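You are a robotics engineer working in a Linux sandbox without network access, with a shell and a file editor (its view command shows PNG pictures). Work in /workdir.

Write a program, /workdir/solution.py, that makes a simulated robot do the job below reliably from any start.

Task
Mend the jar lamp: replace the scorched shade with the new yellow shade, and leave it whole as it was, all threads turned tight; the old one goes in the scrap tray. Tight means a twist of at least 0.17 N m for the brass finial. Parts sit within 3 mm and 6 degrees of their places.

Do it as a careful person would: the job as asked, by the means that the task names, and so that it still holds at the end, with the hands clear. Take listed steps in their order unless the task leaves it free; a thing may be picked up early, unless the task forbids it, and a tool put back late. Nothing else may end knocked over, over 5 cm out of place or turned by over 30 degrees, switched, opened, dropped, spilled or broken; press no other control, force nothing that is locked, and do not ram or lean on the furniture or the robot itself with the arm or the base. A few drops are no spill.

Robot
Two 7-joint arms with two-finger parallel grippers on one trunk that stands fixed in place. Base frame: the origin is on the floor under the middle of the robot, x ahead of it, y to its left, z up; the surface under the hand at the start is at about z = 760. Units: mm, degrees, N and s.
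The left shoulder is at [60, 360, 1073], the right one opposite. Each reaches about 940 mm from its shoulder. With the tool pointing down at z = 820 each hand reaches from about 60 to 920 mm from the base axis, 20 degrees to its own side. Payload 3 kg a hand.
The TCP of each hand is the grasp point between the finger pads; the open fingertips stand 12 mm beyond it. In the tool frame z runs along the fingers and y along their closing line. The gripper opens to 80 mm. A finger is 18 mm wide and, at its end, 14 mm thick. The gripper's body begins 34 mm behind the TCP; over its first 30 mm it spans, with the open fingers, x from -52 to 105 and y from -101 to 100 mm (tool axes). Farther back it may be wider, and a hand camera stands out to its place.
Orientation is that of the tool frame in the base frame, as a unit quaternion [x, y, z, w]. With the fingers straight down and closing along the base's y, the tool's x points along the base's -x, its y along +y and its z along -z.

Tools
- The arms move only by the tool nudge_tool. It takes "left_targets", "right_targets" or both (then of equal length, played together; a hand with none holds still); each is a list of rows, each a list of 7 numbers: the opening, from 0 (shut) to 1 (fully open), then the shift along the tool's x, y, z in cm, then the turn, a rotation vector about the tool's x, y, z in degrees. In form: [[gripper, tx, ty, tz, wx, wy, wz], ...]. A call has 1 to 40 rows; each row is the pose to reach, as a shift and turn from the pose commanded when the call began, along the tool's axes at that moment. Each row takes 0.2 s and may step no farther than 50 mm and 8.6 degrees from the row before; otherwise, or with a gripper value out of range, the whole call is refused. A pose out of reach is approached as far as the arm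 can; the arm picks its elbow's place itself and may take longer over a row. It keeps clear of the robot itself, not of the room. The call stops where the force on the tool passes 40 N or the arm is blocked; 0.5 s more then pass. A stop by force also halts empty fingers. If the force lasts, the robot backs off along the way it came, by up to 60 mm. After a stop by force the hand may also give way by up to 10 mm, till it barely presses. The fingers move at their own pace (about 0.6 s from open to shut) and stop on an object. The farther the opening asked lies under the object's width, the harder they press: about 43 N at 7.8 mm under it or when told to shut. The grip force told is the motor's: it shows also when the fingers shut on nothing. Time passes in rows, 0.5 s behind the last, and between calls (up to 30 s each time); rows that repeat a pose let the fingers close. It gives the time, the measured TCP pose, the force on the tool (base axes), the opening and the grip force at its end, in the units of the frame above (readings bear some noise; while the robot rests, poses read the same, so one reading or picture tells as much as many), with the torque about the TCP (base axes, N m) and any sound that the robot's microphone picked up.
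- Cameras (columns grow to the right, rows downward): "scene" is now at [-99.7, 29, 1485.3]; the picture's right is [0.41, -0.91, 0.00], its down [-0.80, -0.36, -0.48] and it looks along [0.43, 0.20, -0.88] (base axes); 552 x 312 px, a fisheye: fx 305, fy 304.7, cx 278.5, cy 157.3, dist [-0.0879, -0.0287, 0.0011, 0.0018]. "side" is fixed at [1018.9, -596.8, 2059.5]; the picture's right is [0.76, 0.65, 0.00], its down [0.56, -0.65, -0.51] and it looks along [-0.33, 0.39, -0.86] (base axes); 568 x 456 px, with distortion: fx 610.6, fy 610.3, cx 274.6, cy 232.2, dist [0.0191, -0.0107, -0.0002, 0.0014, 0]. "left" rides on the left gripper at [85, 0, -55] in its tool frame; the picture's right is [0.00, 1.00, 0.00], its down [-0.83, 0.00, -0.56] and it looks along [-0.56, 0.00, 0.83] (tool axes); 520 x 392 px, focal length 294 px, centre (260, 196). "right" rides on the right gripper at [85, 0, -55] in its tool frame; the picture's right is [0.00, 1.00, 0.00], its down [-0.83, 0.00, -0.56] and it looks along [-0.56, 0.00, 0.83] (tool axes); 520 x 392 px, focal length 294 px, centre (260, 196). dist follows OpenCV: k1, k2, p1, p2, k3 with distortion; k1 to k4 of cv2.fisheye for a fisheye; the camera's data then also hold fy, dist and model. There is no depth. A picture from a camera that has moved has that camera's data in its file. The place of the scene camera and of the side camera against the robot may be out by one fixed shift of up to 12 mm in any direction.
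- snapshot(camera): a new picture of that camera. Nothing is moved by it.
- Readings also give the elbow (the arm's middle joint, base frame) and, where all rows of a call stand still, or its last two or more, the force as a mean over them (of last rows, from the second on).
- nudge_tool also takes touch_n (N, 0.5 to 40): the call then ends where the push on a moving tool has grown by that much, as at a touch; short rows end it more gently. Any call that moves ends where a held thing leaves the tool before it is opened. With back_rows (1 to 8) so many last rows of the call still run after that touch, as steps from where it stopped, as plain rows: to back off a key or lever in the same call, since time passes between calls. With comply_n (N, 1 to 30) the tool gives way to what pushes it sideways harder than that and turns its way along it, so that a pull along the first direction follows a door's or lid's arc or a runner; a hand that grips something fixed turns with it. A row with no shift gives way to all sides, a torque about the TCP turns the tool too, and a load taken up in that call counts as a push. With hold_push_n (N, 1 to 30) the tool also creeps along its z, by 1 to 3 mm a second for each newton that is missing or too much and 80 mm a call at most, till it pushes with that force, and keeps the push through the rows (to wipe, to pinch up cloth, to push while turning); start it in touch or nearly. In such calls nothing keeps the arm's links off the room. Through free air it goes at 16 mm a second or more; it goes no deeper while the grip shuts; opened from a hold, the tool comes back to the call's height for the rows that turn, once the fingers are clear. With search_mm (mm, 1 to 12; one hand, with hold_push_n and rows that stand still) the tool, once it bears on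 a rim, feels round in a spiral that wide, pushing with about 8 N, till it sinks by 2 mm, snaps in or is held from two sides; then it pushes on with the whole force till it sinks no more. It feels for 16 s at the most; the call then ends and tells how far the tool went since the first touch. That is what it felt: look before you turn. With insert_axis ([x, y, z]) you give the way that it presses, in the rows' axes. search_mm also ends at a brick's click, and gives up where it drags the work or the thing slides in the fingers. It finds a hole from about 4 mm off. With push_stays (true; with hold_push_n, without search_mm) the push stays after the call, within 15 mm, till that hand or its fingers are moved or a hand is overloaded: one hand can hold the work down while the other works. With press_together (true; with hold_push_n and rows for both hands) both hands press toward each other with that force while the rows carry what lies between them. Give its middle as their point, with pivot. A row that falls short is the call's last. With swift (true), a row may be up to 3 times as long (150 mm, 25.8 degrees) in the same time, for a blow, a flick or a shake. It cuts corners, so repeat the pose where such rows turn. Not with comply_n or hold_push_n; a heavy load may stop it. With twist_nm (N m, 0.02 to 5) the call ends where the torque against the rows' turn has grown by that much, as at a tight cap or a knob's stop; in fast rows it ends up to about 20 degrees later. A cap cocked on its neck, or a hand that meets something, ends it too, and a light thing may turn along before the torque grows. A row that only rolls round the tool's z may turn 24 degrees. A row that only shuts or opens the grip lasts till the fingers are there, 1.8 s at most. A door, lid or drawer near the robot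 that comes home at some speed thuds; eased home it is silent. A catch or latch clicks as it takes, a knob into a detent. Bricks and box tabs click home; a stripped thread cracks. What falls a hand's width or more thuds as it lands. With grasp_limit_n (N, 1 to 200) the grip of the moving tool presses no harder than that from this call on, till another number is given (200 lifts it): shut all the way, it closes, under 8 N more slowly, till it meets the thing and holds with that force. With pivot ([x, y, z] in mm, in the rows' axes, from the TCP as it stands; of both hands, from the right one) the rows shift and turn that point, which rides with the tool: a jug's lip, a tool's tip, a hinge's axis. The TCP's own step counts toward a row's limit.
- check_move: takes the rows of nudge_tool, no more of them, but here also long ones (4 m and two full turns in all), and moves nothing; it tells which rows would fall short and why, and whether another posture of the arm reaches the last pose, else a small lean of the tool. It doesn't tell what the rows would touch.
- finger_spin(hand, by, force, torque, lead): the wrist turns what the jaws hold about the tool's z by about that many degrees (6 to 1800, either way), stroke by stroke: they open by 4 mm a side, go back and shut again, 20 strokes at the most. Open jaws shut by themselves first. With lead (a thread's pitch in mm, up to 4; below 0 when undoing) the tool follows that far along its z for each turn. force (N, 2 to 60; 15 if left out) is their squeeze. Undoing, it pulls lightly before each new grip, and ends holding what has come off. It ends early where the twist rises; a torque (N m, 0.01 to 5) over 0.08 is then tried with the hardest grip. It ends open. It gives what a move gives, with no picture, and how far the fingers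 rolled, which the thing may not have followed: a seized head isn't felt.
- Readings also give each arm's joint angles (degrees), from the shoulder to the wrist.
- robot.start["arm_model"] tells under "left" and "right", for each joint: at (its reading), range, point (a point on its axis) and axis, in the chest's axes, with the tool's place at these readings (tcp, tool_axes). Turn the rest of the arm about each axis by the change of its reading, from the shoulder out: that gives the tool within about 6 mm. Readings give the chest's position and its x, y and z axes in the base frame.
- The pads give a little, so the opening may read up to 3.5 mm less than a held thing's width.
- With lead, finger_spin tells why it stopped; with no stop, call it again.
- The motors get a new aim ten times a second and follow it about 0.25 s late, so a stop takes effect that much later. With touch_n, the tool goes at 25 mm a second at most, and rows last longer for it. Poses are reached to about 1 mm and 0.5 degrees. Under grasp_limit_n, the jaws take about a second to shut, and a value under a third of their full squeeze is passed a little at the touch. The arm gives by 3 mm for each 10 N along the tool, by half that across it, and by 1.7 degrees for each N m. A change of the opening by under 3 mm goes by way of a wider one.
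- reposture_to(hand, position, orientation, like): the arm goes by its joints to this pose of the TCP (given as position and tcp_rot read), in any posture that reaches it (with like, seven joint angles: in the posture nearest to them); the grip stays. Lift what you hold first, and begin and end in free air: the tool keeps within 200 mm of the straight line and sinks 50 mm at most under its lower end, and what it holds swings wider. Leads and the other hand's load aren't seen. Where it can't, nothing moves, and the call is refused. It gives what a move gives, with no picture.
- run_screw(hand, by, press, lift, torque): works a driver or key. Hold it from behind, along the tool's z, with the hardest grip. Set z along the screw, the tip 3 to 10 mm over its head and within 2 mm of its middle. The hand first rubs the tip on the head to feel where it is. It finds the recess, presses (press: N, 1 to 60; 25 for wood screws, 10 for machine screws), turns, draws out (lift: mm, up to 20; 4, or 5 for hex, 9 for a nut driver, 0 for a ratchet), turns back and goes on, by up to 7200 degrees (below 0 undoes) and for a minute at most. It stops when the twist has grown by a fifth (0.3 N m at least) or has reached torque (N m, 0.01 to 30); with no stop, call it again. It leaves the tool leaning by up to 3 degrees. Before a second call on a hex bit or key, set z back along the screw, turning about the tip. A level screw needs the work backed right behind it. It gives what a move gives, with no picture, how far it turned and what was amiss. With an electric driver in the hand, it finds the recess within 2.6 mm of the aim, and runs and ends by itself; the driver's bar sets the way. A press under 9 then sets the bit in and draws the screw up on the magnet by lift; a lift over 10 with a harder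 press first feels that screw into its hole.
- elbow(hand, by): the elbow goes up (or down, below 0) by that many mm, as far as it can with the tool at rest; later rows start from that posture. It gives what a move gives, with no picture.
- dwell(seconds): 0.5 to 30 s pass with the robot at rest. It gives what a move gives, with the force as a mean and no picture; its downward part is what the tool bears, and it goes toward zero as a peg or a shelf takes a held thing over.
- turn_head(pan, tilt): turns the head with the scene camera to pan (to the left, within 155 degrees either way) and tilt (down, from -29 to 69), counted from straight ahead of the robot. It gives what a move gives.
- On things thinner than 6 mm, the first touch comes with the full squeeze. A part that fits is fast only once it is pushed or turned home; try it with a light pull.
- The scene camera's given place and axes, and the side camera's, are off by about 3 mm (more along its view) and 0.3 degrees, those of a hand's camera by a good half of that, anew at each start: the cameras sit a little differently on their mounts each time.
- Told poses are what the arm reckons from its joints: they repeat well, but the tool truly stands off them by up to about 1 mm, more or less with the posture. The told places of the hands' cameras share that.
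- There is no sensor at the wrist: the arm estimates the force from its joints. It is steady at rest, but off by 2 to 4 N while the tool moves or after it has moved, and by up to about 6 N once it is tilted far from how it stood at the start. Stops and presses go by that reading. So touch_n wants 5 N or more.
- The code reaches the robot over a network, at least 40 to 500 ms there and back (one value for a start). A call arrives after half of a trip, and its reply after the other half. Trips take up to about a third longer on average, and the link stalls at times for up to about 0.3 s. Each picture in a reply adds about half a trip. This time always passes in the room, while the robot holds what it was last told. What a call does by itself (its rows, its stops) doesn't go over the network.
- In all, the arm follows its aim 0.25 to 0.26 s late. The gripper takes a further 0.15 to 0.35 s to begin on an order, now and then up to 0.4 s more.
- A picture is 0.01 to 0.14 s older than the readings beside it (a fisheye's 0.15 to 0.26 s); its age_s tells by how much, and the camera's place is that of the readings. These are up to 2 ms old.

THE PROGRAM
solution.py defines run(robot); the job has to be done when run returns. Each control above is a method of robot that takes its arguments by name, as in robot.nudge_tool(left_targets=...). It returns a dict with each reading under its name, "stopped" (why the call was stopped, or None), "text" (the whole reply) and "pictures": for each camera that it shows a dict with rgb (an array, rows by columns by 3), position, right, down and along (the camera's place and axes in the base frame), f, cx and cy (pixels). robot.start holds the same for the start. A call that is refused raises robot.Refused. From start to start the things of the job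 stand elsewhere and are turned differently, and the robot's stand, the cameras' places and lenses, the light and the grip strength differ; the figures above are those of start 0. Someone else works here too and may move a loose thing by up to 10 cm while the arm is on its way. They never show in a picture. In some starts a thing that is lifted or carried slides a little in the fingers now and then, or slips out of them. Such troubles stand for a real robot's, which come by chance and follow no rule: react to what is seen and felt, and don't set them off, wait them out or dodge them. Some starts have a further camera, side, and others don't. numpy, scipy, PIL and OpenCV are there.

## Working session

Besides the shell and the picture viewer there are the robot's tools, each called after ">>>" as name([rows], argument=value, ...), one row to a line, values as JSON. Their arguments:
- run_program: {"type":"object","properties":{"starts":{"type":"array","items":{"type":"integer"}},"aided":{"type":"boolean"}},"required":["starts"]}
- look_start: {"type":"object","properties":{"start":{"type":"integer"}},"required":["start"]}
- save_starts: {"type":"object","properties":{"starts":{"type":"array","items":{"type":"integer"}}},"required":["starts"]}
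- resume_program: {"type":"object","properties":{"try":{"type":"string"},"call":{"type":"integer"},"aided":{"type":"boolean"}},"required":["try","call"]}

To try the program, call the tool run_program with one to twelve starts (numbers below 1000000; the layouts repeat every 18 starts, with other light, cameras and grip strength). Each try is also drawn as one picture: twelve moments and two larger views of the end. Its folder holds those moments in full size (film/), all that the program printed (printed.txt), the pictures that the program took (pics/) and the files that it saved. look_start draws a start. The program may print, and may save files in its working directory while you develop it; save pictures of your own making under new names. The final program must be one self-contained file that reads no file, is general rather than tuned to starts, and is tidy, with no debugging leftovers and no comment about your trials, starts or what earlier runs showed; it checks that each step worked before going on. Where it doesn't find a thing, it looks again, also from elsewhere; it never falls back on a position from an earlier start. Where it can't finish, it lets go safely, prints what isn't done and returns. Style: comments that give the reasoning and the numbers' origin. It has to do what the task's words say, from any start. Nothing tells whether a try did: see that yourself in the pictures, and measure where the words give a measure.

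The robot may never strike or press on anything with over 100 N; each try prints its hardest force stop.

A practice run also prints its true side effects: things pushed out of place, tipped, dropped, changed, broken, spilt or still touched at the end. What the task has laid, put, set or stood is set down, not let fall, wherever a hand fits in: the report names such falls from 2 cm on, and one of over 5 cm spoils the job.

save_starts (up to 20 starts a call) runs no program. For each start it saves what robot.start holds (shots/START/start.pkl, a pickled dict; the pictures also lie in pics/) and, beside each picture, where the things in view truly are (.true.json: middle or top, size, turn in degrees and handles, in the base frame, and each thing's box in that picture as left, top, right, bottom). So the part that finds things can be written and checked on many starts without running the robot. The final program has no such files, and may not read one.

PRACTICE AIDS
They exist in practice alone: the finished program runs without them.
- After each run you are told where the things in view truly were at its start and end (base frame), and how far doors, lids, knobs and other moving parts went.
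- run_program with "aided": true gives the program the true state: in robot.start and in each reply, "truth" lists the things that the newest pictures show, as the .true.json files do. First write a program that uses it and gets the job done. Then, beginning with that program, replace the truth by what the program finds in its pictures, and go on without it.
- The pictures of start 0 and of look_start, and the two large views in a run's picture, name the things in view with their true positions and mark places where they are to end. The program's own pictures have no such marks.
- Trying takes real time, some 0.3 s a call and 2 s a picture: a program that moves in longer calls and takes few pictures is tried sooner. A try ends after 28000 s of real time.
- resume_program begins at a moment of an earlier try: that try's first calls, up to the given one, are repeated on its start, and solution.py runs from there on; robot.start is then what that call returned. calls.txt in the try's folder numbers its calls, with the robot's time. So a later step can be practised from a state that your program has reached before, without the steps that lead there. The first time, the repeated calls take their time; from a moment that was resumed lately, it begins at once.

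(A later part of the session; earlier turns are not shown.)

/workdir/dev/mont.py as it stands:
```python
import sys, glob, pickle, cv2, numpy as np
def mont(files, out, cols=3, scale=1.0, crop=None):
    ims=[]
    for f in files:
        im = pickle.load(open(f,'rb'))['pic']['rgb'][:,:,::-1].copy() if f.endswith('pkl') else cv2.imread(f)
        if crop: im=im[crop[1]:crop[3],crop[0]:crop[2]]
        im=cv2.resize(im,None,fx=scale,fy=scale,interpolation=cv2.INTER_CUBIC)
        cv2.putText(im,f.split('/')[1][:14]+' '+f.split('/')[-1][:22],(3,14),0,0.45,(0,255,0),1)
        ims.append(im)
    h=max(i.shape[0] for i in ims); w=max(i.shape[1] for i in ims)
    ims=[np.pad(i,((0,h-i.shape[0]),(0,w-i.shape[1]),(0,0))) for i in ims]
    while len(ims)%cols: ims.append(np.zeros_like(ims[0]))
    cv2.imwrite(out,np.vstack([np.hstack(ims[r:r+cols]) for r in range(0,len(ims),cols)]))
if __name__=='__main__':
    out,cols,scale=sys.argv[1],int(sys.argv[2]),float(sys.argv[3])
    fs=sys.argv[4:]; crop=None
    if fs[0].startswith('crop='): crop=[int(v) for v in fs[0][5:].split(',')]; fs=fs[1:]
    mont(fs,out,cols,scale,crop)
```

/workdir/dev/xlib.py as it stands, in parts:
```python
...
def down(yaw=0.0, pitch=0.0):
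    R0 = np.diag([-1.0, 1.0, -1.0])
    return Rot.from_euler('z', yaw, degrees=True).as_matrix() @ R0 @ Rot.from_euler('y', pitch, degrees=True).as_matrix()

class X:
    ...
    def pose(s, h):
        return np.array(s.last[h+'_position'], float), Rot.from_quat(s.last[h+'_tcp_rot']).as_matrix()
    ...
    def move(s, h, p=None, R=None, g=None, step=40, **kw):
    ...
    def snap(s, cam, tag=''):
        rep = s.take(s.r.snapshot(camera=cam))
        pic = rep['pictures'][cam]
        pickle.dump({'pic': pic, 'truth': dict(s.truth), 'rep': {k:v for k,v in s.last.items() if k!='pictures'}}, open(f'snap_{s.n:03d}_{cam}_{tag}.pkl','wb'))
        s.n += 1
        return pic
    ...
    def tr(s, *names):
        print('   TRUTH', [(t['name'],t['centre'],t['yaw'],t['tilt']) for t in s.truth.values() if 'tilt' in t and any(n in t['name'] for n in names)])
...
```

View /workdir/v/a.png

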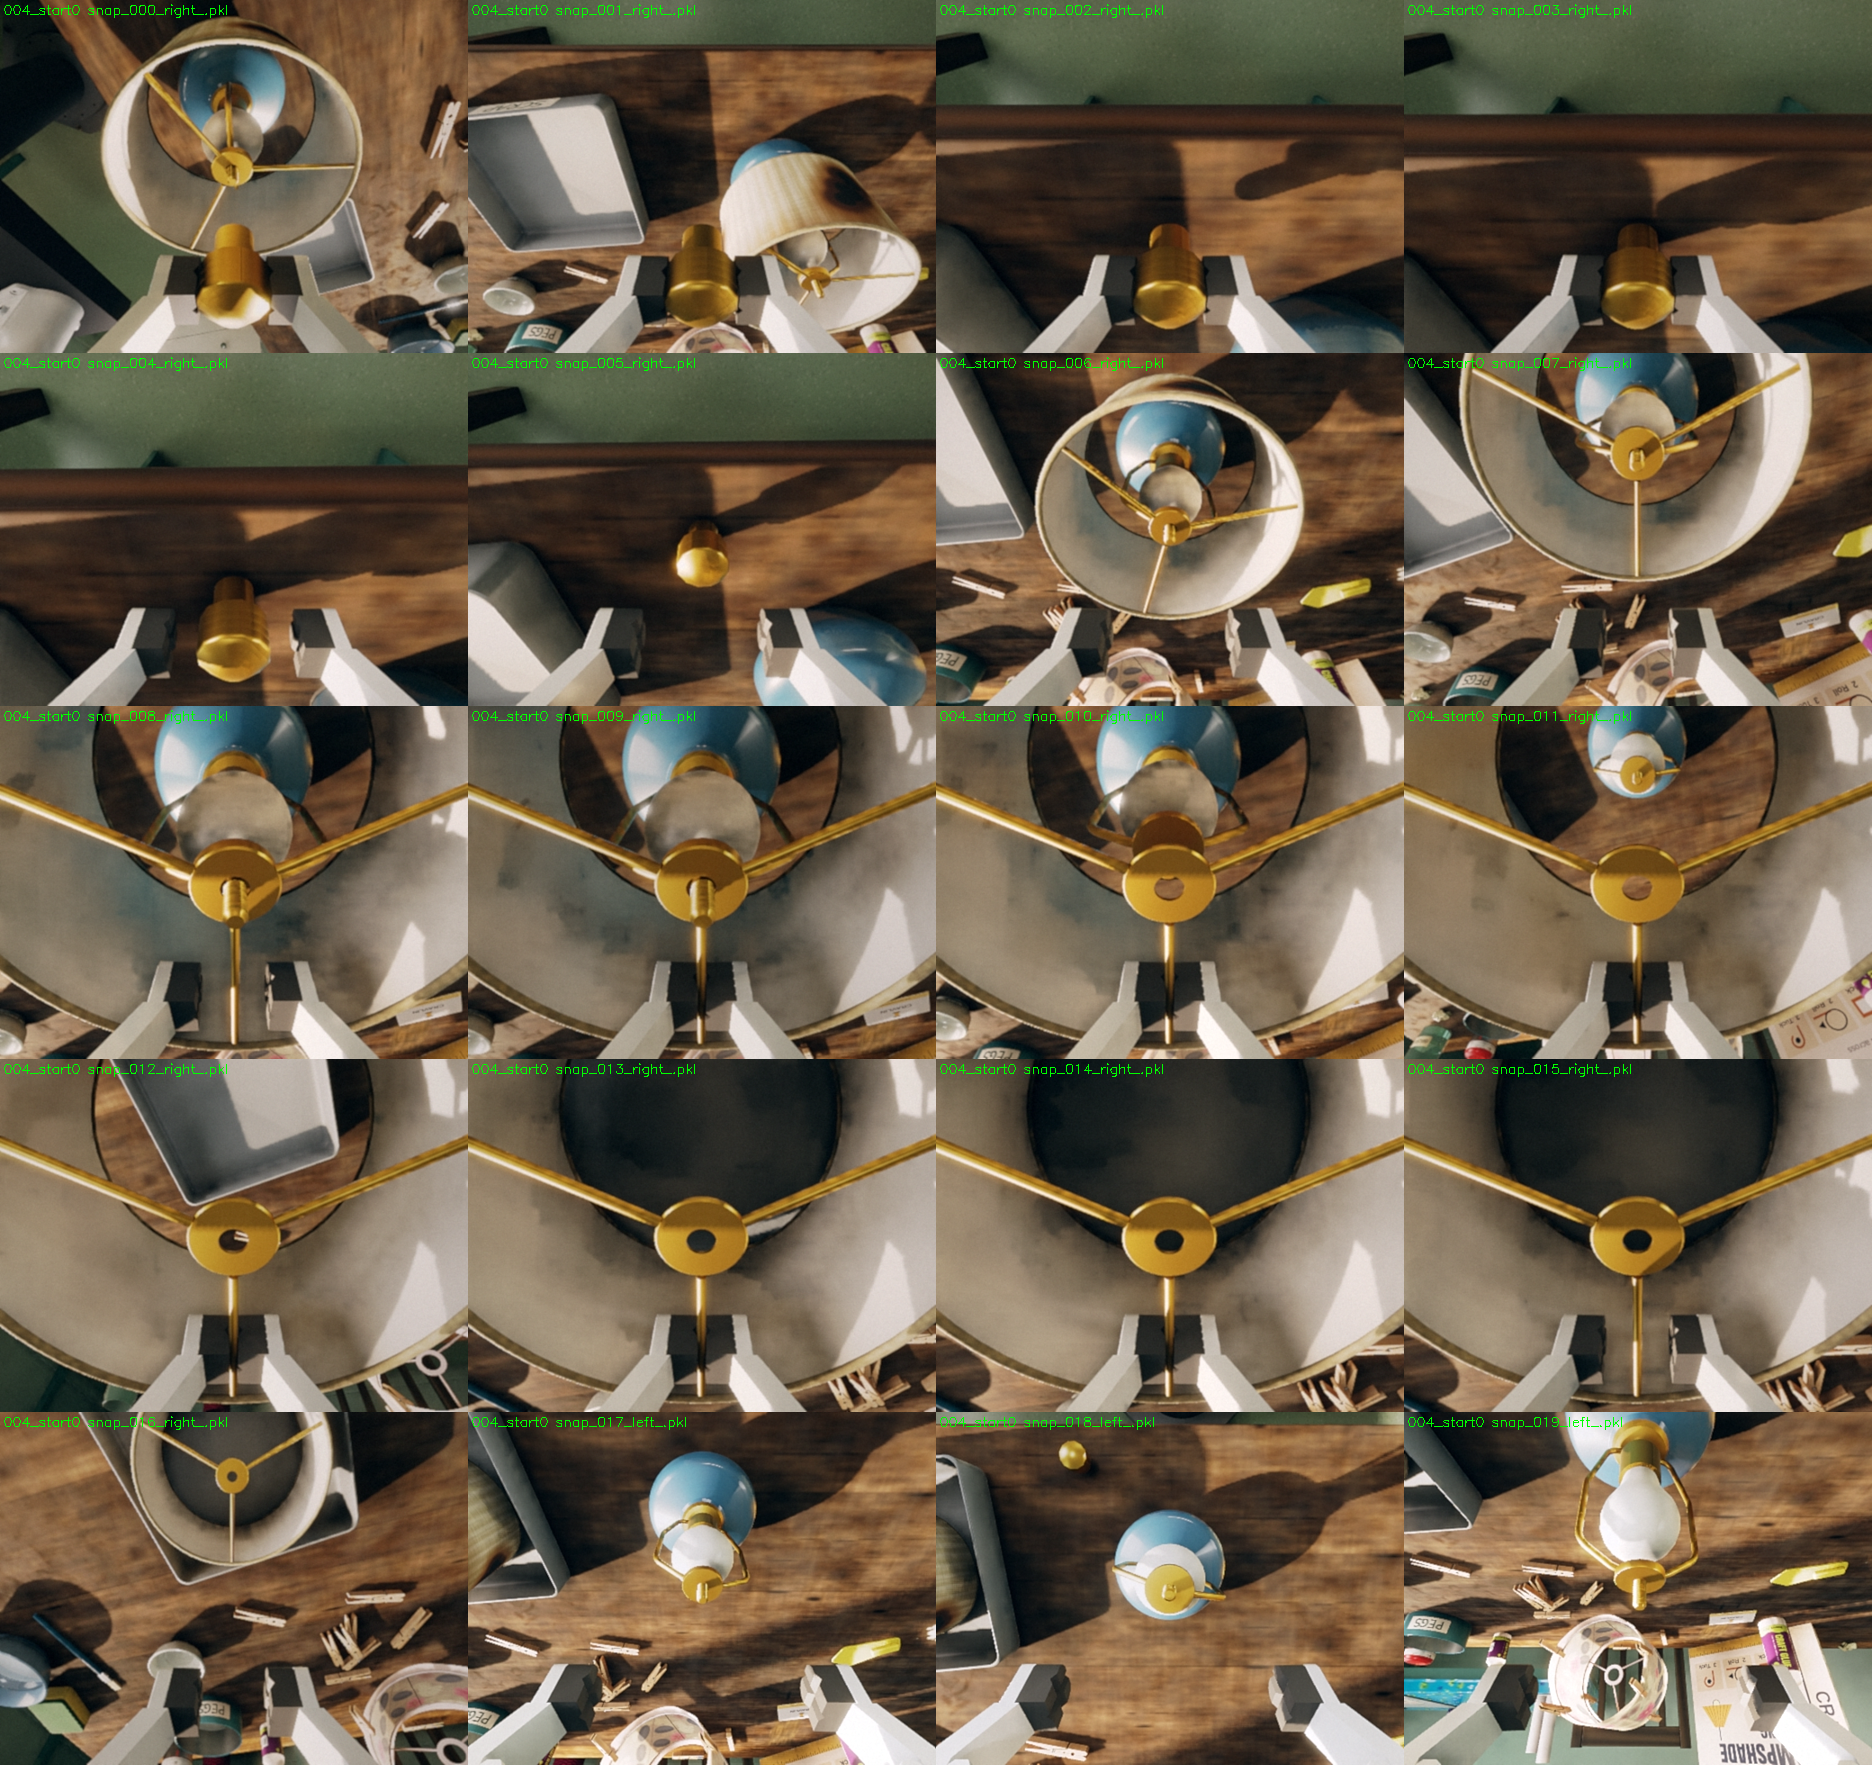

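```bash
cd /workdir; tail -8 runs/004_start0/calls.txt; cat > dev/e4.py <<'EOF'
def run(robot):
    x = X(robot); x.grip['right']=0.3
    L = np.array([601,-41,0.]); Y = np.array([648,373,0.])
    a = np.radians(-44); u = np.array([np.cos(a), np.sin(a), 0])
    x.move('left', [600,-41,1050], down())
    x.move('left', Y+u*45+[0,0,1050], down(-44), g=0.3); 
    x.move('left', Y+u*45+[0,0,905], down(-44), g=0.3); x.snap('left')
    x.move('left', Y+u*45+[0,0,845]); x.snap('left')
    x.move('left', g=0.0, grasp_limit_n=30); x.move('left'); x.snap('left'); x.tr('yel')
    x.move('left', Y+u*45+[0,0,1040]); x.snap('left'); x.tr('yel')
    a = np.radians(-15); u = np.array([np.cos(a), np.sin(a), 0])
    x.move('left', L+u*45+[0,0,1040], down(-15)); x.snap('left'); x.tr('yel')
    x.move('left', L+u*45+[0,0,985]); x.snap('left'); x.tr('yel')
    x.move('left', L+u*45+[0,0,965]); x.snap('left'); x.tr('yel')
    x.move('left', L+u*45+[0,0,949]); x.snap('left'); x.tr('yel')
    x.move('left', L+u*45+[0,0,927], touch_n=5, step=2); x.snap('left'); x.tr('yel', 'lamp')
    x.move('left', g=0.3); x.move('left'); x.snap('left'); x.tr('yel')
    x.move('left', L+u*45+[0,0,1000]); x.snap('left'); x.tr('yel')
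    x.move('left', [500,350,1100], down())
    x.move('right', [500,-129,1000], down(), g=0.55)
    x.move('right', [500,-129,783]); x.snap('right')
    x.move('right', g=0.0, grasp_limit_n=30); x.move('right'); x.snap('right'); x.tr('fin')
    x.move('right', [500,-129,1000])
    x.move('right', [601,-41,1000]); x.snap('right'); x.tr('fin')
    x.move('right', [601,-41,968]); x.snap('right'); x.tr('fin')
    x.move('right', [601,-41,950], touch_n=5, step=2); x.snap('right'); x.tr('fin','lamp')
EOF
cat dev/xlib.py dev/e4.py > solution.py
```

```text
53 250.3 s nudge_tool
54 250.3 s snapshot
55 253.7 s nudge_tool
56 253.8 s snapshot
57 255.4 s nudge_tool
58 255.4 s snapshot
59 257.6 s nudge_tool
60 257.7 s snapshot
```

>>> resume_program(try="004_start0", call=59, aided=true)

```text
start 0: the program ran to its end; ended at 303 s after 40 calls; force stops 1, the hardest at 40 N; side effects: none; picture: runs/005_start0/film.png
truly, at the start (base frame, mm): blue jar lamp middle [601.0, -41.0, 849.0], turned -105.0 degrees; yellow shade middle [648.0, 373.0, 805.0], turned -134.0 degrees; brass finial middle [601.0, -41.0, 944.0], turned -105.0 degrees; scorched shade middle [601.0, -41.0, 890.0], turned -105.0 degrees; scrap tray top [611.0, -317.0, 764.0], turned -84.0 degrees; scrap tray middle [611.0, -317.0, 780.0], turned -84.0 degrees
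truly, at the end (base frame, mm): blue jar lamp middle [601.0, -41.0, 849.0], turned -105.0 degrees; yellow shade middle [718.0, 303.0, 805.0], turned -133.0 degrees; brass finial middle [518.0, -194.0, 773.0], turned 173.0 degrees; scorched shade middle [611.0, -317.0, 809.0], turned -105.0 degrees; scrap tray top [611.0, -317.0, 764.0], turned -84.0 degrees; clothes peg middle [819.0, -175.0, 765.0], turned 78.0 degrees; peg lever middle [826.0, -173.0, 765.0], turned to -0.0 degrees (shut 0.0, open 15.0); scrap tray middle [611.0, -317.0, 780.0], turned -84.0 degrees; clothes peg middle [957.0, -39.0, 910.0], turned 16.0 degrees; peg lever middle [898.0, -128.0, 765.0], turned to -0.0 degrees (shut 0.0, open 15.0); clothes peg middle [898.0, -121.0, 765.0], turned -31.0 degrees; peg lever middle [962.0, -44.0, 907.0], turned to 7.3 degrees (shut 0.0, open 15.0); clothes peg middle [953.0, -28.0, 846.0], turned 19.0 degrees; peg lever middle [958.0, -34.0, 847.0], turned to 7.3 degrees (shut 0.0, open 15.0); clothes peg middle [884.0, -205.0, 765.0], turned 1.0 degrees; clothes peg middle [890.0, -211.0, 774.0], turned 22.0 degrees
truly, parts that move: peg lever turns from 0 (shut) to 15 (open) degrees: -0 at the start, -0 to -0 on the way, -0 at the end; peg lever turns from 0 (shut) to 15 (open) degrees: 7.3 at the start, 7.3 to 7.3 on the way, 7.3 at the end; peg lever turns from 0 (shut) to 15 (open) degrees: -0 at the start, -0 to -0 on the way, -0 at the end; peg lever turns from 0 (shut) to 15 (open) degrees: 7.3 at the start, 7.3 to 7.3 on the way, 7.3 at the end; peg lever turns from 0 (shut) to 15 (open) degrees: -0 at the start, -0 to -0 on the way, -0 at the end; peg lever turns from 0 (shut) to 15 (open) degrees: -0 at the start, -0 to -0 on the way,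 -0 at the end; peg lever turns from 0 (shut) to 15 (open) degrees: -0 at the start, -0 to -0 on the way, -0 at the end; peg lever turns from 0 (shut) to 15 (open) degrees: -0 at the start, -0 to -0 on the way, -0 at the end
5, 11.5, 84.6, -8.7, 57.7, 24.8]
   TRUTH [('yellow shade', [718.0, 303.0, 805.0], -133.0, 0)]
move left [ 644.5  -52.6 1000. ] err [-0.4  0.2  0. ] 0.0 F [-0.4, -0.3, 0.1] T [-0.24, -0.06, 0.23] w 24.0 0.2 stop None t 284.3 [] j [26.1, 34.0, 12.1, 80.9, -7.6, 65.8, 24.1]
   TRUTH [('yellow shade', [718.0, 303.0, 805.0], -133.0, 0)]
move left [ 500  350 1100] err [-1.4  0.  -0.4] 0.38 F [-0.5, 0.7, 0.2] T [-0.04, 0.0, 0.07] w 24.0 0.1 stop None t 287.4 [] j [4.3, -20.1, -2.9, 135.7, -0.8, 64.3, 2.1]
move right [ 500 -129 1000] err [-0.5 -0.3  0.1] 0.2 F [0.6, -0.7, 0.9] T [0.03, 0.05, 0.05] w 44.0 0.1 stop None t 289.7 [] j [-4.8, -4.2, 32.3, 134.0, 3.2, 49.7, 25.4]
move right [ 500 -129  783] err [ 0.8 -0.7 20.3] 0.5 F [-0.5, -2.9, 1.3] T [0.12, 0.02, 0.0] w 44.0 0.1 stop stopped in row 7 (right hand): the force on the tool passed its limit at 40 N (the readings are from after the stop); the commanded pose is now the measured one t 291.6 [] j [0.8, 23.7, 23.8, 136.0, -23.1, 24.3, 44.2]
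move right [ 500.8 -129.7  803.3] err [0.  0.8 0.9] 0.16 F [-1.2, -1.9, 1.4] T [0.15, -0.11, 0.07] w 0.0 23.6 stop None t 294.1 [] j [0.7, 23.7, 23.9, 136.0, -23.0, 24.3, 44.1]
move right [ 500.8 -128.9  804.2] err [0. 0. 0.] 0.0 F [-1.0, -1.8, 1.4] T [0.16, -0.11, 0.06] w 0.0 23.0 stop None t 295.1 [] j [0.7, 23.7, 23.9, 136.0, -23.0, 24.3, 44.1]
   TRUTH [('brass finial', [518.0, -194.0, 773.0], 173.0, 91)]
move right [ 500 -129 1000] err [-0.5 -0.3  0.3] 0.11 F [-0.1, -2.7, 1.2] T [0.13, -0.06, -0.09] w 0.0 23.7 stop None t 296.9 [] j [-6.3, -4.1, 33.8, 133.7, 3.1, 50.1, 25.5]
move right [ 601  -41 1000] err [ 0.1 -0.8 -0.9] 0.16 F [1.0, -0.8, 2.1] T [-0.04, 0.14, 0.01] w 0.0 23.4 stop None t 298.5 [] j [0.6, 20.9, 33.0, 105.2, -13.0, 58.3, 39.0]
   TRUTH [('brass finial', [518.0, -194.0, 773.0], 173.0, 91)]
move right [601 -41 968] err [0.4 0.5 1.1] 0.11 F [0.1, -0.2, 1.9] T [-0.01, 0.08, -0.05] w 0.0 23.3 stop None t 299.6 [] j [1.5, 23.2, 32.0, 106.6, -14.6, 54.7, 40.1]
   TRUTH [('brass finial', [518.0, -194.0, 773.0], 173.0, 91)]
move right [601 -41 950] err [-0.6  0.2  1.3] 0.0 F [-0.1, 0.4, 1.6] T [-0.15, 0.07, -0.01] w 0.0 24.0 stop stopped in row 11 (right hand): the force on the tool changed by as much as was asked; the commanded pose now lies on the row's line, as far along as the tool got t 302.5 [] j [2.0, 24.6, 31.3, 107.5, -15.5, 52.6, 40.7]
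   TRUTH [('blue jar lamp', [601.0, -41.0, 849.0], -105.0, 0), ('brass finial', [518.0, -194.0, 773.0], 173.0, 91)]
```

```bash
cd /workdir; cut -c1-170 runs/005_start0/printed.txt | head -14; python3 dev/mont.py v/a.png 4 0.8 $(ls runs/005_start0/snap*.pkl | head -16)
```

```text
move left [ 600  -41 1050] err [-0.3  0.   0.1] 0.36 F [0.2, 0.1, 0.3] T [-0.02, -0.05, 0.12] w 80.0 0.1 stop None t 259.2 [] j [25.4, 23.6, 13.6, 89.9, -6.0, 67.5, 40.2]
move left [ 680.4  341.7 1050. ] err [-0.5  0.4 -2. ] 0.33 F [0.3, 0.8, 0.6] T [-0.05, -0.08, 0.06] w 23.8 0.1 stop None t 262.1 [] j [-3.3, 13.5, 5.4, 104.3, -1.2, 62.1,
move left [680.4 341.7 905. ] err [ 0.5 -0.4  0.1] 0.31 F [-0.4, 0.2, 1.6] T [-0.12, -0.04, 0.07] w 23.8 0.0 stop None t 263.7 [] j [-2.8, 24.2, 4.8, 111.2, -2.9, 44.6, -
move left [680.4 341.7 845. ] err [-0.5  0.4  0.1] 0.0 F [-0.3, 0.9, -0.3] T [-0.07, -0.06, 0.14] w 23.8 0.0 stop None t 265.0 [] j [-2.6, 30.4, 4.4, 111.7, -3.7, 38.0, -
move left [679.9 342.1 845.1] err [ 0.2  0.1 -0.2] 0.0 F [-1.5, 0.0, -0.4] T [0.05, -0.09, 0.1] w 3.0 26.6 stop None t 267.8 [] j [-2.6, 30.5, 4.4, 111.6, -3.7, 38.0, -40
move left [680.1 342.2 844.9] err [0. 0. 0.] 0.0 F [-1.2, 0.4, -0.4] T [-0.03, -0.26, 0.11] w 3.0 26.7 stop None t 268.8 [] j [-2.6, 30.5, 4.4, 111.6, -3.7, 38.0, -40.2]
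   TRUTH [('yellow shade', [648.0, 373.0, 805.0], -134.0, 0)]
move left [ 680.4  341.7 1040. ] err [-0.1 -0.8  2.6] 0.26 F [-0.6, 0.1, 0.5] T [-0.12, 0.12, 0.12] w 0.0 33.3 stop stopped in row 6 (left hand): the held thing left the 
   TRUTH [('yellow shade', [718.0, 303.0, 805.0], -133.0, 0)]
move left [ 644.5  -52.6 1040. ] err [-0.2 -0.1 -0.8] 0.31 F [-0.5, -0.2, 0.4] T [-0.17, -0.05, 0.19] w 0.0 33.4 stop None t 273.8 [] j [26.0, 32.6, 12.5, 77.4, -7.4, 70.
   TRUTH [('yellow shade', [718.0, 303.0, 805.0], -133.0, 0)]
move left [644.5 -52.6 985. ] err [-0.4 -0.1  0.2] 0.0 F [-0.1, 0.4, 0.7] T [-0.01, 0.12, 0.02] w 0.0 33.5 stop None t 275.1 [] j [26.0, 34.9, 12.1, 81.8, -7.9, 64.1, 24.
   TRUTH [('yellow shade', [718.0, 303.0, 805.0], -133.0, 0)]
move left [644.5 -52.6 965. ] err [ 0.2  0.1 -0.1] 0.0 F [0.3, 0.6, -0.5] T [-0.14, 0.08, 0.01] w 0.0 33.8 stop None t 276.2 [] j [26.1, 36.0, 11.9, 83.0, -8.2, 61.8, 24.
```

View /workdir/v/a.png

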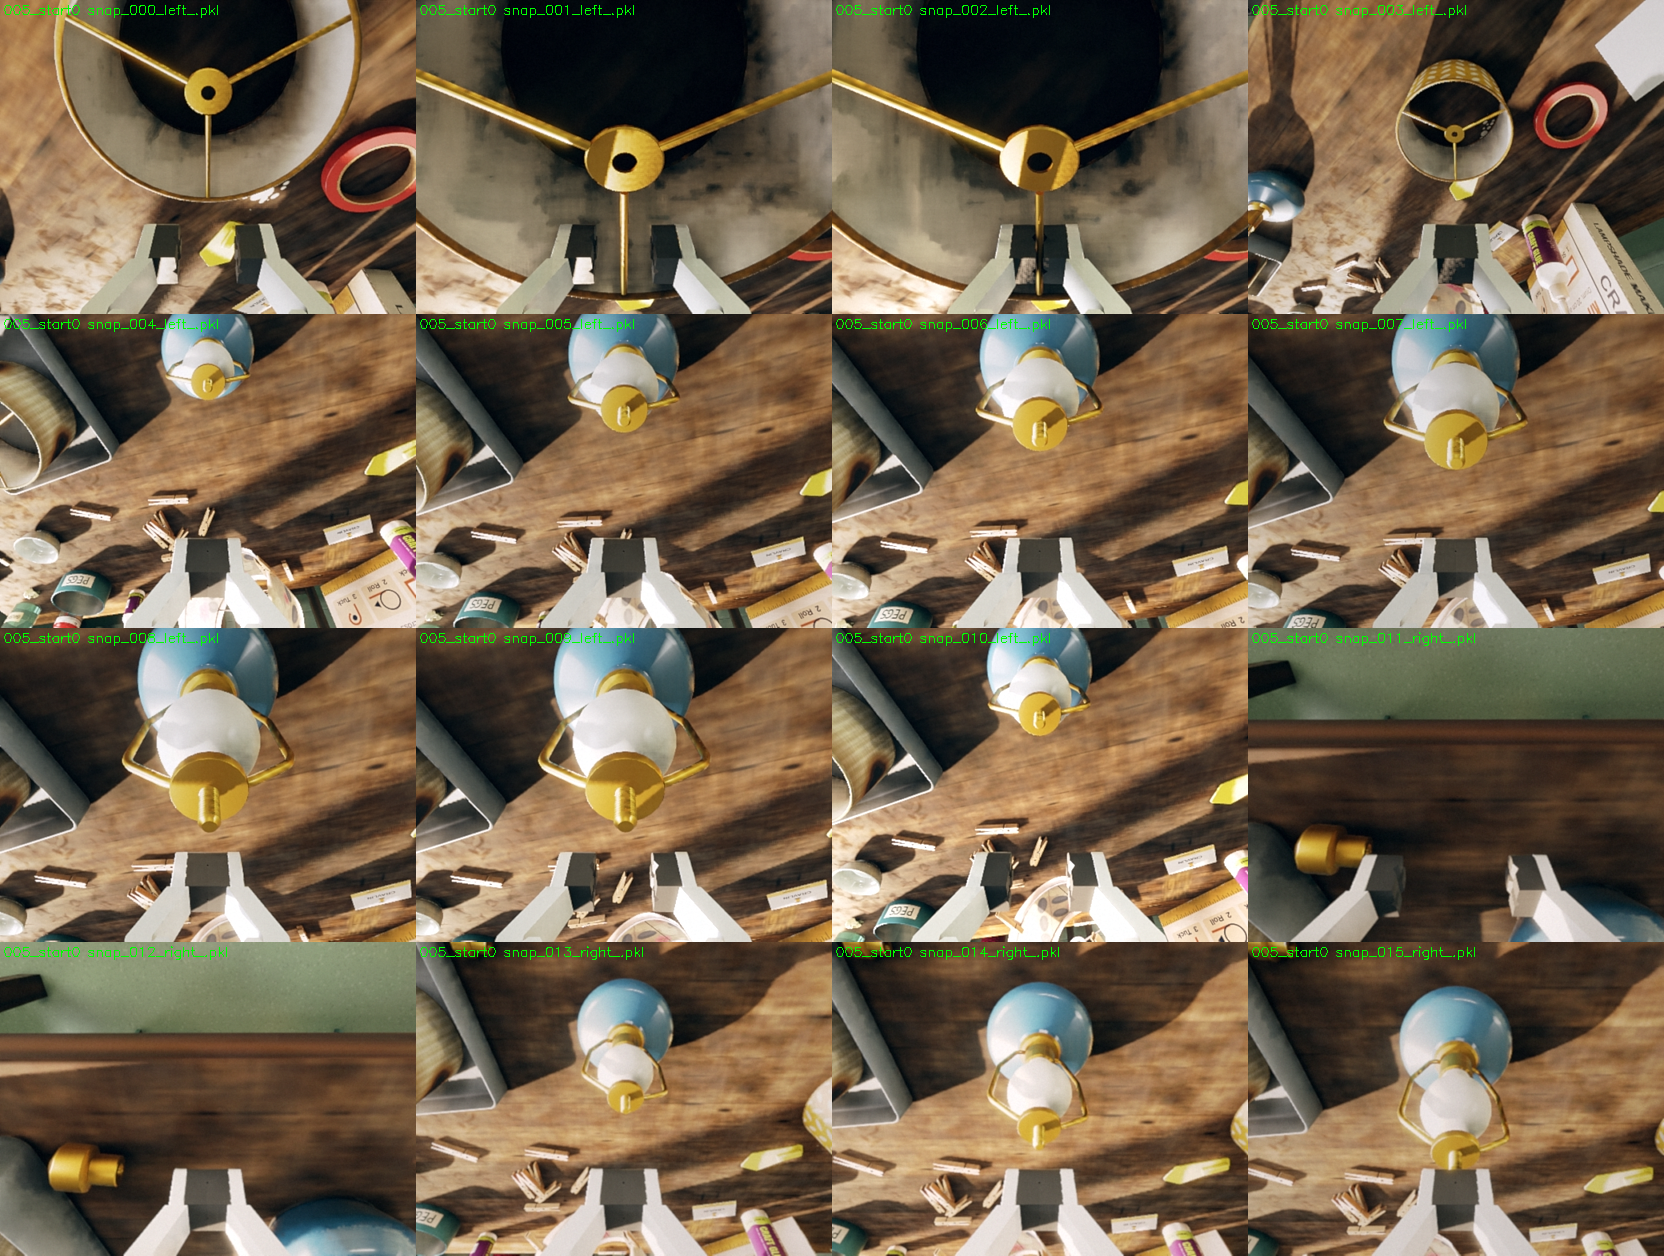

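```bash
cd /workdir; ls runs/005_start0/film; sed -n 8p runs/005_start0/printed.txt; sed -n 60,100p runs/005_start0/calls.txt | tr '\n' ';'
```

```text
00_189s.png
01_209s.png
02_209s.png
03_221s.png
04_233s.png
05_246s.png
06_246s.png
07_259s.png
08_274s.png
09_290s.png
10_290s.png
11_303s.png
move left [ 680.4  341.7 1040. ] err [-0.1 -0.8  2.6] 0.26 F [-0.6, 0.1, 0.5] T [-0.12, 0.12, 0.12] w 0.0 33.3 stop stopped in row 6 (left hand): the held thing left the tool; the commanded pose is now the measured one t 270.8 [] j [-3.4, 13.8, 5.6, 104.8, -1.8, 61.3, -41.4]
60 259.2 s nudge_tool;61 262.1 s nudge_tool;62 263.7 s nudge_tool;63 263.8 s snapshot;64 265.0 s nudge_tool;65 265.1 s snapshot;66 267.8 s nudge_tool;67 268.8 s nudge_tool;68 268.8 s snapshot;69 270.8 s nudge_tool;70 270.9 s snapshot;71 273.8 s nudge_tool;72 273.9 s snapshot;73 275.1 s nudge_tool;74 275.2 s snapshot;75 276.2 s nudge_tool;76 276.3 s snapshot;77 277.3 s nudge_tool;78 277.3 s snapshot;79 280.3 s nudge_tool;80 280.4 s snapshot;81 282.0 s nudge_tool;82 283.0 s nudge_tool;83 283.1 s snapshot;84 284.3 s nudge_tool;85 284.4 s snapshot;86 287.4 s nudge_tool;87 289.7 s nudge_tool;88 291.6 s nudge_tool;89 291.7 s snapshot;90 294.1 s nudge_tool;91 295.1 s nudge_tool;92 295.1 s snapshot;93 296.9 s nudge_tool;94 298.5 s nudge_tool;95 298.6 s snapshot;96 299.6 s nudge_tool;97 299.6 s snapshot;98 302.5 s nudge_tool;99 302.6 s snapshot;
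```

View /workdir/runs/005_start0/film.png

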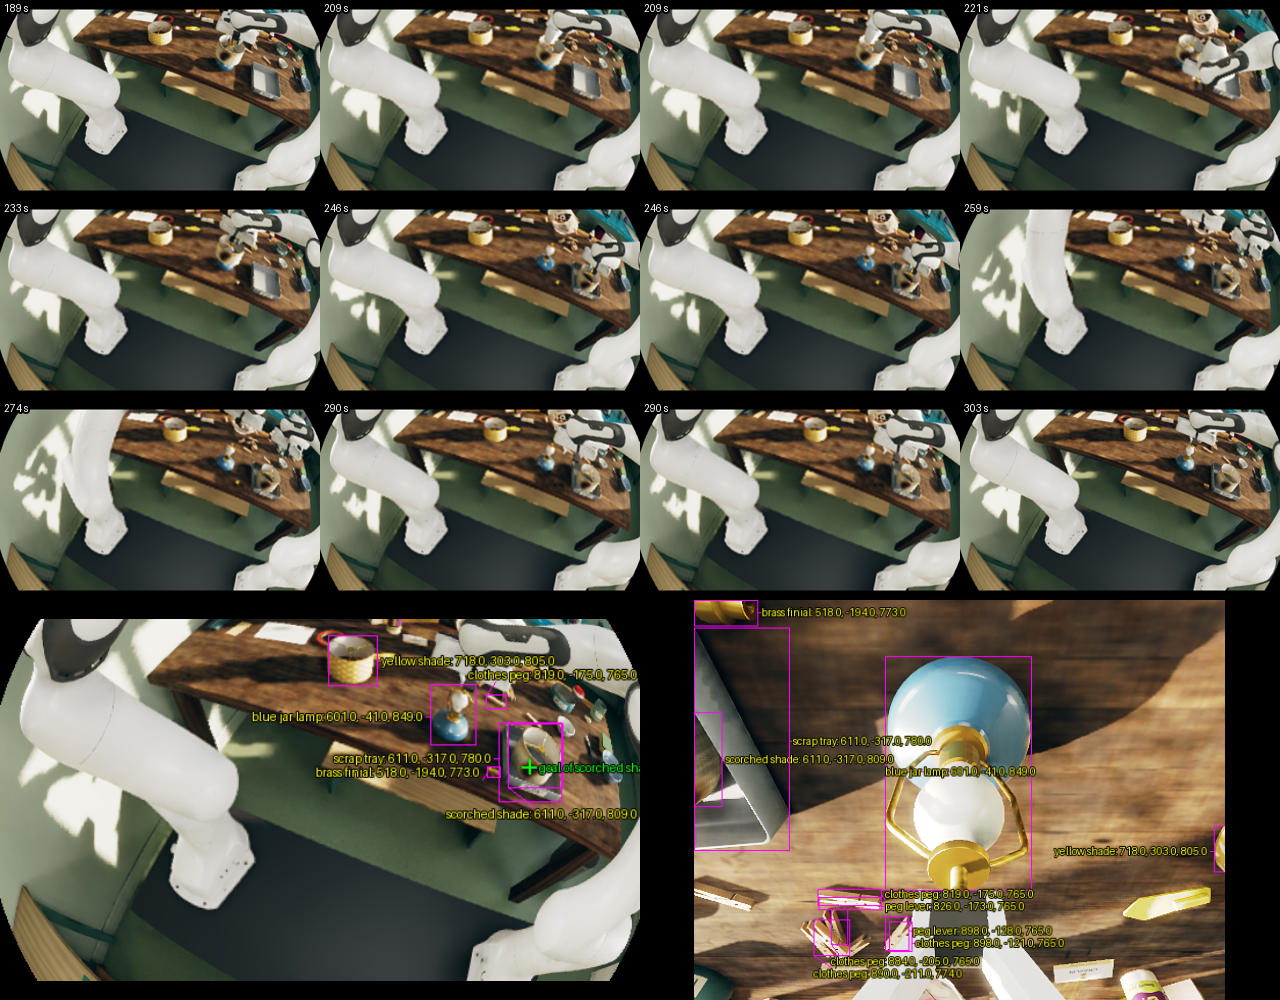

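```bash
cd /workdir; cat > dev/e5.py <<'EOF'
def run(robot):
    x = X(robot); x.grip['left']=0.0; x.grip['right']=0.3
    p,R = x.pose('left')
    for dz in (10,20,35,50,70,100,140,195):
        rep = x.move('left', p+[0,0,dz], step=10); x.snap('left'); x.tr('yel')
        if rep['stopped']: break
    x.move('right', [500,-129,1000], down(), g=0.55)
    x.snap('right'); x.tr('fin')
    x.move('right', [500,-129,850]); x.snap('right'); x.tr('fin')
    x.move('right', [500,-129,815], step=10); x.snap('right'); x.tr('fin')
EOF
cat dev/xlib.py dev/e5.py > solution.py
```

```text
(no output)
```

>>> resume_program(try="005_start0", call=67, aided=true)

```text
start 0: the program ran to its end; ended at 286 s after 22 calls; force stops 0; side effects: rp shade is still touched; picture: runs/006_start0/film.png
truly, at the start (base frame, mm): blue jar lamp middle [601.0, -41.0, 849.0], turned -105.0 degrees; yellow shade middle [648.0, 373.0, 805.0], turned -134.0 degrees; brass finial middle [601.0, -41.0, 944.0], turned -105.0 degrees; scorched shade middle [601.0, -41.0, 890.0], turned -105.0 degrees; scrap tray top [611.0, -317.0, 764.0], turned -84.0 degrees; scrap tray middle [611.0, -317.0, 780.0], turned -84.0 degrees
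truly, at the end (base frame, mm): blue jar lamp middle [601.0, -41.0, 849.0], turned -105.0 degrees; yellow shade middle [648.0, 373.0, 1000.0], turned -134.0 degrees; brass finial middle [502.0, -194.0, 777.0], turned -108.0 degrees; scorched shade middle [611.0, -317.0, 809.0], turned -105.0 degrees; scrap tray top [611.0, -317.0, 764.0], turned -84.0 degrees; scrap tray middle [611.0, -317.0, 780.0], turned -84.0 degrees; clothes peg middle [819.0, -175.0, 765.0], turned 78.0 degrees; double-sided tape roll middle [850.0, 420.0, 766.0], turned -90.0 degrees; peg lever middle [826.0, -173.0, 765.0], turned to -0.0 degrees (shut 0.0, open 15.0); tucking tool middle [836.0, 219.0, 765.0], turned -65.0 degrees; nozzle cap middle [1022.0, 243.0, 934.0], turned -63.0 degrees; clothes peg middle [814.0, -330.0, 765.0], turned 60.0 degrees; glue nozzle middle [1022.0, 243.0, 919.0], turned -63.0 degrees; peg lever middle [821.0, -330.0, 765.0], turned to -0.0 degrees (shut 0.0, open 15.0); clothes peg middle [884.0, -205.0, 765.0], turned 1.0 degrees; peg lever middle [888.0, -211.0, 765.0], turned to -0.0 degrees (shut 0.0, open 15.0)
truly, parts that move: peg lever turns from 0 (shut) to 15 (open) degrees: -0 at the start, -0 to -0 on the way, -0 at the end; peg lever turns from 0 (shut) to 15 (open) degrees: -0 at the start, -0 to -0 on the way, -0 at the end; peg lever turns from 0 (shut) to 15 (open) degrees: -0 at the start, -0 to -0 on the way, -0 at the end; peg lever turns from 0 (shut) to 15 (open) degrees: -0 at the start, -0 to -0 on the way, -0 at the end; peg lever turns from 0 (shut) to 15 (open) degrees: -0 at the start, -0 to -0 on the way, -0 at the end
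top None t 269.7 [] j [-2.7, 29.3, 4.5, 111.7, -3.5, 39.0, -40.3]
   TRUTH [('yellow shade', [648.0, 373.0, 815.0], -134.0, 0)]
move left [680.2 341.9 865. ] err [-0.1  0.1  0.7] 0.0 F [-0.8, -0.2, -0.3] T [0.02, 0.04, 0.07] w 3.0 26.5 stop None t 271.0 [] j [-2.8, 28.2, 4.6, 111.7, -3.4, 40.2, -40.4]
   TRUTH [('yellow shade', [648.0, 373.0, 826.0], -134.0, 0)]
move left [680.2 341.9 880. ] err [ 0.  -0.1 -0.1] 0.0 F [-0.1, -1.0, -0.9] T [0.07, -0.12, -0.04] w 3.0 26.5 stop None t 272.3 [] j [-2.9, 26.7, 4.8, 111.7, -3.2, 41.7, -40.5]
   TRUTH [('yellow shade', [648.0, 373.0, 840.0], -134.0, 0)]
move left [680.2 341.9 895. ] err [ 0.4 -0.2 -0.4] 0.15 F [-1.2, -0.1, 0.3] T [-0.12, -0.1, 0.27] w 3.0 26.2 stop None t 273.6 [] j [-3.0, 25.2, 4.9, 111.5, -3.0, 43.4, -40.6]
   TRUTH [('yellow shade', [649.0, 373.0, 855.0], -134.0, 0)]
move left [680.2 341.9 915. ] err [ 0.2 -0.6  0. ] 0.15 F [0.0, 0.0, -0.2] T [0.04, 0.08, 0.07] w 3.0 26.2 stop None t 275.1 [] j [-3.1, 23.2, 5.1, 111.2, -2.8, 45.7, -40.7]
   TRUTH [('yellow shade', [648.0, 373.0, 875.0], -134.0, 0)]
move left [680.2 341.9 945. ] err [-0.2 -0.2  0. ] 0.0 F [0.8, -0.1, -0.5] T [-0.17, 0.03, 0.12] w 3.0 26.7 stop None t 276.7 [] j [-3.2, 20.5, 5.2, 110.4, -2.4, 49.2, -41.0]
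   TRUTH [('yellow shade', [648.0, 373.0, 905.0], -134.0, 0)]
move left [680.2 341.9 985. ] err [0.3 0.6 0.3] 0.0 F [-0.1, -0.3, -1.0] T [-0.12, -0.03, -0.07] w 3.0 26.3 stop None t 278.6 [] j [-3.4, 17.4, 5.4, 108.5, -2.0, 54.1, -41.3]
   TRUTH [('yellow shade', [648.0, 374.0, 945.0], -134.0, 0)]
move left [ 680.2  341.9 1040. ] err [ 0.  -0.1 -0.1] 0.0 F [-0.9, -0.9, 0.3] T [-0.23, -0.12, 0.05] w 3.0 26.5 stop None t 280.7 [] j [-3.5, 14.0, 5.6, 104.9, -1.5, 61.1, -41.6]
   TRUTH [('yellow shade', [648.0, 373.0, 1000.0], -134.0, 0)]
move right [ 500 -129 1000] err [-0.5  0.1  0.1] 0.34 F [-0.4, -1.8, 1.3] T [0.17, -0.05, 0.03] w 44.0 0.0 stop None t 283.0 [] j [-4.8, -4.2, 32.4, 134.1, 2.7, 49.4, 25.5]
   TRUTH [('brass finial', [500.0, -129.0, 777.0], -102.0, 0)]
move right [ 500 -129  850] err [-0.3  0.3  0. ] 0.0 F [0.7, -1.6, 1.5] T [0.06, 0.13, -0.17] w 44.0 0.0 stop None t 284.6 [] j [-3.5, 16.5, 29.4, 137.7, -17.3, 28.7, 39.9]
   TRUTH [('brass finial', [502.0, -194.0, 777.0], -108.0, 0)]
move right [ 500 -129  815] err [0.  0.5 0.4] 0.0 F [-0.9, -1.0, 3.1] T [0.04, -0.03, 0.09] w 44.0 0.0 stop None t 286.3 [] j [-0.4, 21.9, 25.3, 136.8, -22.6, 24.8, 43.8]
   TRUTH [('brass finial', [502.0, -194.0, 777.0], -108.0, 0)]
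```

```bash
cd /workdir; cat > dev/e6.py <<'EOF'
def run(robot):
    x = X(robot); x.grip['left']=0.0; x.grip['right']=0.3
    p,R = x.pose('left')
    for k,(dz,st) in enumerate([(40,40),(0,10),(80,40),(0,10),(120,40),(0,10),(195,40),(0,20),(195,40)]):
        rep = x.move('left', p+[0,0,dz], step=st); x.snap('left'); x.tr('yel'); print(rep.get('sound'), [k for k in rep if 'sound' in k or 'heard' in k])
        if rep['stopped']: print(rep['text']); break
EOF
cat dev/xlib.py dev/e6.py > solution.py
```

```text
(no output)
```

>>> resume_program(try="005_start0", call=67, aided=true)

```text
start 0: the program ran to its end; ended at 274 s after 6 calls; force stops 0; side effects: none; picture: runs/007_start0/film.png
truly, at the start (base frame, mm): blue jar lamp middle [601.0, -41.0, 849.0], turned -105.0 degrees; yellow shade middle [648.0, 373.0, 805.0], turned -134.0 degrees; brass finial middle [601.0, -41.0, 944.0], turned -105.0 degrees; scorched shade middle [601.0, -41.0, 890.0], turned -105.0 degrees; scrap tray top [611.0, -317.0, 764.0], turned -84.0 degrees; scrap tray middle [611.0, -317.0, 780.0], turned -84.0 degrees
truly, at the end (base frame, mm): blue jar lamp middle [601.0, -41.0, 849.0], turned -105.0 degrees; yellow shade middle [677.0, 361.0, 805.0], turned -131.0 degrees; brass finial middle [500.0, -129.0, 777.0], turned -102.0 degrees; scorched shade middle [611.0, -317.0, 809.0], turned -105.0 degrees; scrap tray top [611.0, -317.0, 764.0], turned -84.0 degrees; scrap tray middle [611.0, -317.0, 780.0], turned -84.0 degrees; double-sided tape roll middle [850.0, 420.0, 766.0], turned -90.0 degrees; tucking tool middle [836.0, 219.0, 765.0], turned -65.0 degrees; clothes peg middle [814.0, -330.0, 765.0], turned 60.0 degrees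; peg lever middle [821.0, -330.0, 765.0], turned to -0.0 degrees (shut 0.0, open 15.0); clothes peg middle [819.0, -175.0, 765.0], turned 78.0 degrees; peg lever middle [826.0, -173.0, 765.0], turned to -0.0 degrees (shut 0.0, open 15.0); glue dish middle [860.0, -470.0, 777.0], turned -90.0 degrees; lining panel middle [835.0, 600.0, 760.0], turned -86.0 degrees; peg lever middle [896.0, -216.0, 774.0], turned to -0.0 degrees (shut 0.0, open 15.0); clothes peg middle [890.0, -211.0, 774.0], turned 22.0 degrees
truly, parts that move: peg lever turns from 0 (shut) to 15 (open) degrees: -0 at the start, -0 to -0 on the way, -0 at the end; peg lever turns from 0 (shut) to 15 (open) degrees: -0 at the start, -0 to -0 on the way, -0 at the end; peg lever turns from 0 (shut) to 15 (open) degrees: -0 at the start, -0 to -0 on the way, -0 at the end
move left [680.2 341.9 885. ] err [-0.2  0.2  0.5] 0.11 F [-0.7, 0.5, 0.5] T [-0.17, -0.2, 0.29] w 3.0 26.7 stop None t 269.7 [] j [-2.9, 26.1, 4.8, 111.7, -3.1, 42.3, -40.5]
   TRUTH [('yellow shade', [648.0, 373.0, 845.0], -134.0, 0)]
None []
move left [680.2 341.9 845. ] err [0.1 0.6 0.1] 0.0 F [0.8, -0.6, 1.3] T [0.15, -0.16, 0.18] w 3.0 26.5 stop None t 271.6 [] j [-2.7, 30.5, 4.5, 111.6, -3.7, 37.9, -40.2]
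   TRUTH [('yellow shade', [648.0, 373.0, 805.0], -134.0, 0)]
None []
move left [680.2 341.9 925. ] err [-0.1 -0.6 -0.4] 0.27 F [-1.3, -0.1, 1.2] T [-0.12, -0.02, 0.21] w 0.0 33.0 stop stopped in row 3 (left hand): the held thing left the tool; the commanded pose is now the measured one t 273.9 [] j [-3.2, 22.2, 5.3, 111.2, -2.7, 46.4, -40.7]
   TRUTH [('yellow shade', [677.0, 361.0, 805.0], -131.0, 0)]
None []
time: 273.9
left_position: [680.1, 341.3, 924.6]
left_tcp_rot: [0.376, 0.927, 0.0, 0.003]
left_force: [-1.3, -0.1, 1.2]
left_torque: [-0.12, -0.02, 0.21]
left_gripper_width: 0.0
left_grip_force: 33.0
left_joint angles: [-3.2, 22.2, 5.3, 111.2, -2.7, 46.4, -40.7]
left_elbow: [255.9, 362.9, 1333.9]
right_position: [654.4, -328.7, 999.7]
right_tcp_rot: [0.13, 0.992, 0.002, -0.002]
right_force: [-1.6, -0.6, 1.7]
right_torque: [-0.07, -0.28, 0.03]
right_gripper_width: 24.0
right_grip_force: 0.1
right_joint angles: [-17.1, 13.1, 21.2, 113.4, -5.4, 54.6, 21.6]
right_elbow: [209.0, -375.1, 1363.1]
left joints allow a turn about the tool's z of: [200.0, -170.0]
chest position: [-0.0, -0.0, 1072.8]
chest axes: [[1.0, 0.0, 0.0], [0.0, 1.0, 0.0], [0.0, 0.0, 1.0]]
head pan, tilt: [24.3, 61.5]
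stopped in row 3 (left hand): the held thing left the tool; the commanded pose is now the measured one
```

```bash
cd /workdir; cat > dev/e6.py <<'EOF'
def run(robot):
    x = X(robot); x.grip['left']=0.0; x.grip['right']=0.3
    p,R = x.pose('left')
    for k,(dz,st) in enumerate([(120,12),(0,12),(120,16),(0,16),(120,20),(0,20),(120,25),(0,20),(120,30),(0,20),(120,40),(0,20),(120,40),(0,20)]):
        rep = x.move('left', p+[0,0,dz], step=st)
        if rep['stopped'] or dz: x.snap('left'); x.tr('yel')
        if rep['stopped']: break
EOF
cat dev/xlib.py dev/e6.py > solution.py
```

```text
(no output)
```

>>> resume_program(try="005_start0", call=67, aided=true)

```text
start 0: the program ran to its end; ended at 275 s after 4 calls; force stops 1, the hardest at 40 N; side effects: rp shade is still touched; picture: runs/008_start0/film.png
truly, at the start (base frame, mm): blue jar lamp middle [601.0, -41.0, 849.0], turned -105.0 degrees; yellow shade middle [648.0, 373.0, 805.0], turned -134.0 degrees; brass finial middle [601.0, -41.0, 944.0], turned -105.0 degrees; scorched shade middle [601.0, -41.0, 890.0], turned -105.0 degrees; scrap tray top [611.0, -317.0, 764.0], turned -84.0 degrees; scrap tray middle [611.0, -317.0, 780.0], turned -84.0 degrees
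truly, at the end (base frame, mm): blue jar lamp middle [601.0, -41.0, 849.0], turned -105.0 degrees; yellow shade middle [654.0, 367.0, 805.0], turned -134.0 degrees; brass finial middle [500.0, -129.0, 777.0], turned -102.0 degrees; scorched shade middle [611.0, -317.0, 809.0], turned -105.0 degrees; scrap tray top [611.0, -317.0, 764.0], turned -84.0 degrees; double-sided tape roll middle [850.0, 420.0, 766.0], turned -90.0 degrees; tucking tool middle [836.0, 219.0, 765.0], turned -65.0 degrees; scrap tray middle [611.0, -317.0, 780.0], turned -84.0 degrees; clothes peg middle [814.0, -330.0, 765.0], turned 60.0 degrees; peg lever middle [821.0, -330.0, 765.0], turned to -0.0 degrees (shut 0.0, open 15.0); lining panel middle [835.0, 600.0, 760.0], turned -86.0 degrees; clothes peg middle [819.0, -175.0, 765.0], turned 78.0 degrees; peg lever middle [826.0, -173.0, 765.0], turned to -0.0 degrees (shut 0.0, open 15.0); glue dish middle [860.0, -470.0, 777.0], turned -90.0 degrees; peg lever middle [896.0, -216.0, 774.0], turned to -0.0 degrees (shut 0.0, open 15.0); clothes peg middle [890.0, -211.0, 774.0], turned 22.0 degrees
truly, parts that move: peg lever turns from 0 (shut) to 15 (open) degrees: -0 at the start, -0 to -0 on the way, -0 at the end; peg lever turns from 0 (shut) to 15 (open) degrees: -0 at the start, -0 to -0 on the way, -0 at the end; peg lever turns from 0 (shut) to 15 (open) degrees: -0 at the start, -0 to -0 on the way, -0 at the end; peg lever turns from 0 (shut) to 15 (open) degrees: -0 at the start, -0 to -0 on the way, -0 at the end
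move left [680.2 341.9 965. ] err [-0.1  0.   0.2] 0.0 F [0.5, -0.6, -0.3] T [0.13, -0.2, 0.18] w 3.0 26.7 stop None t 271.6 [] j [-3.3, 18.9, 5.4, 109.5, -2.2, 51.7, -41.1]
   TRUTH [('yellow shade', [648.0, 373.0, 925.0], -134.0, 0)]
move left [680.2 341.9 845. ] err [ 0.3  0.4 14.7] 0.0 F [-0.1, -1.5, 1.3] T [0.15, 0.13, 0.14] w 0.0 1.5 stop stopped in row 12 (left hand): the force on the tool passed its limit at 40 N (the readings are from after the stop); the commanded pose is now the measured one t 274.4 [] j [-2.9, 28.9, 4.7, 111.6, -3.6, 39.6, -40.3]
   TRUTH [('yellow shade', [654.0, 367.0, 805.0], -134.0, 0)]
```

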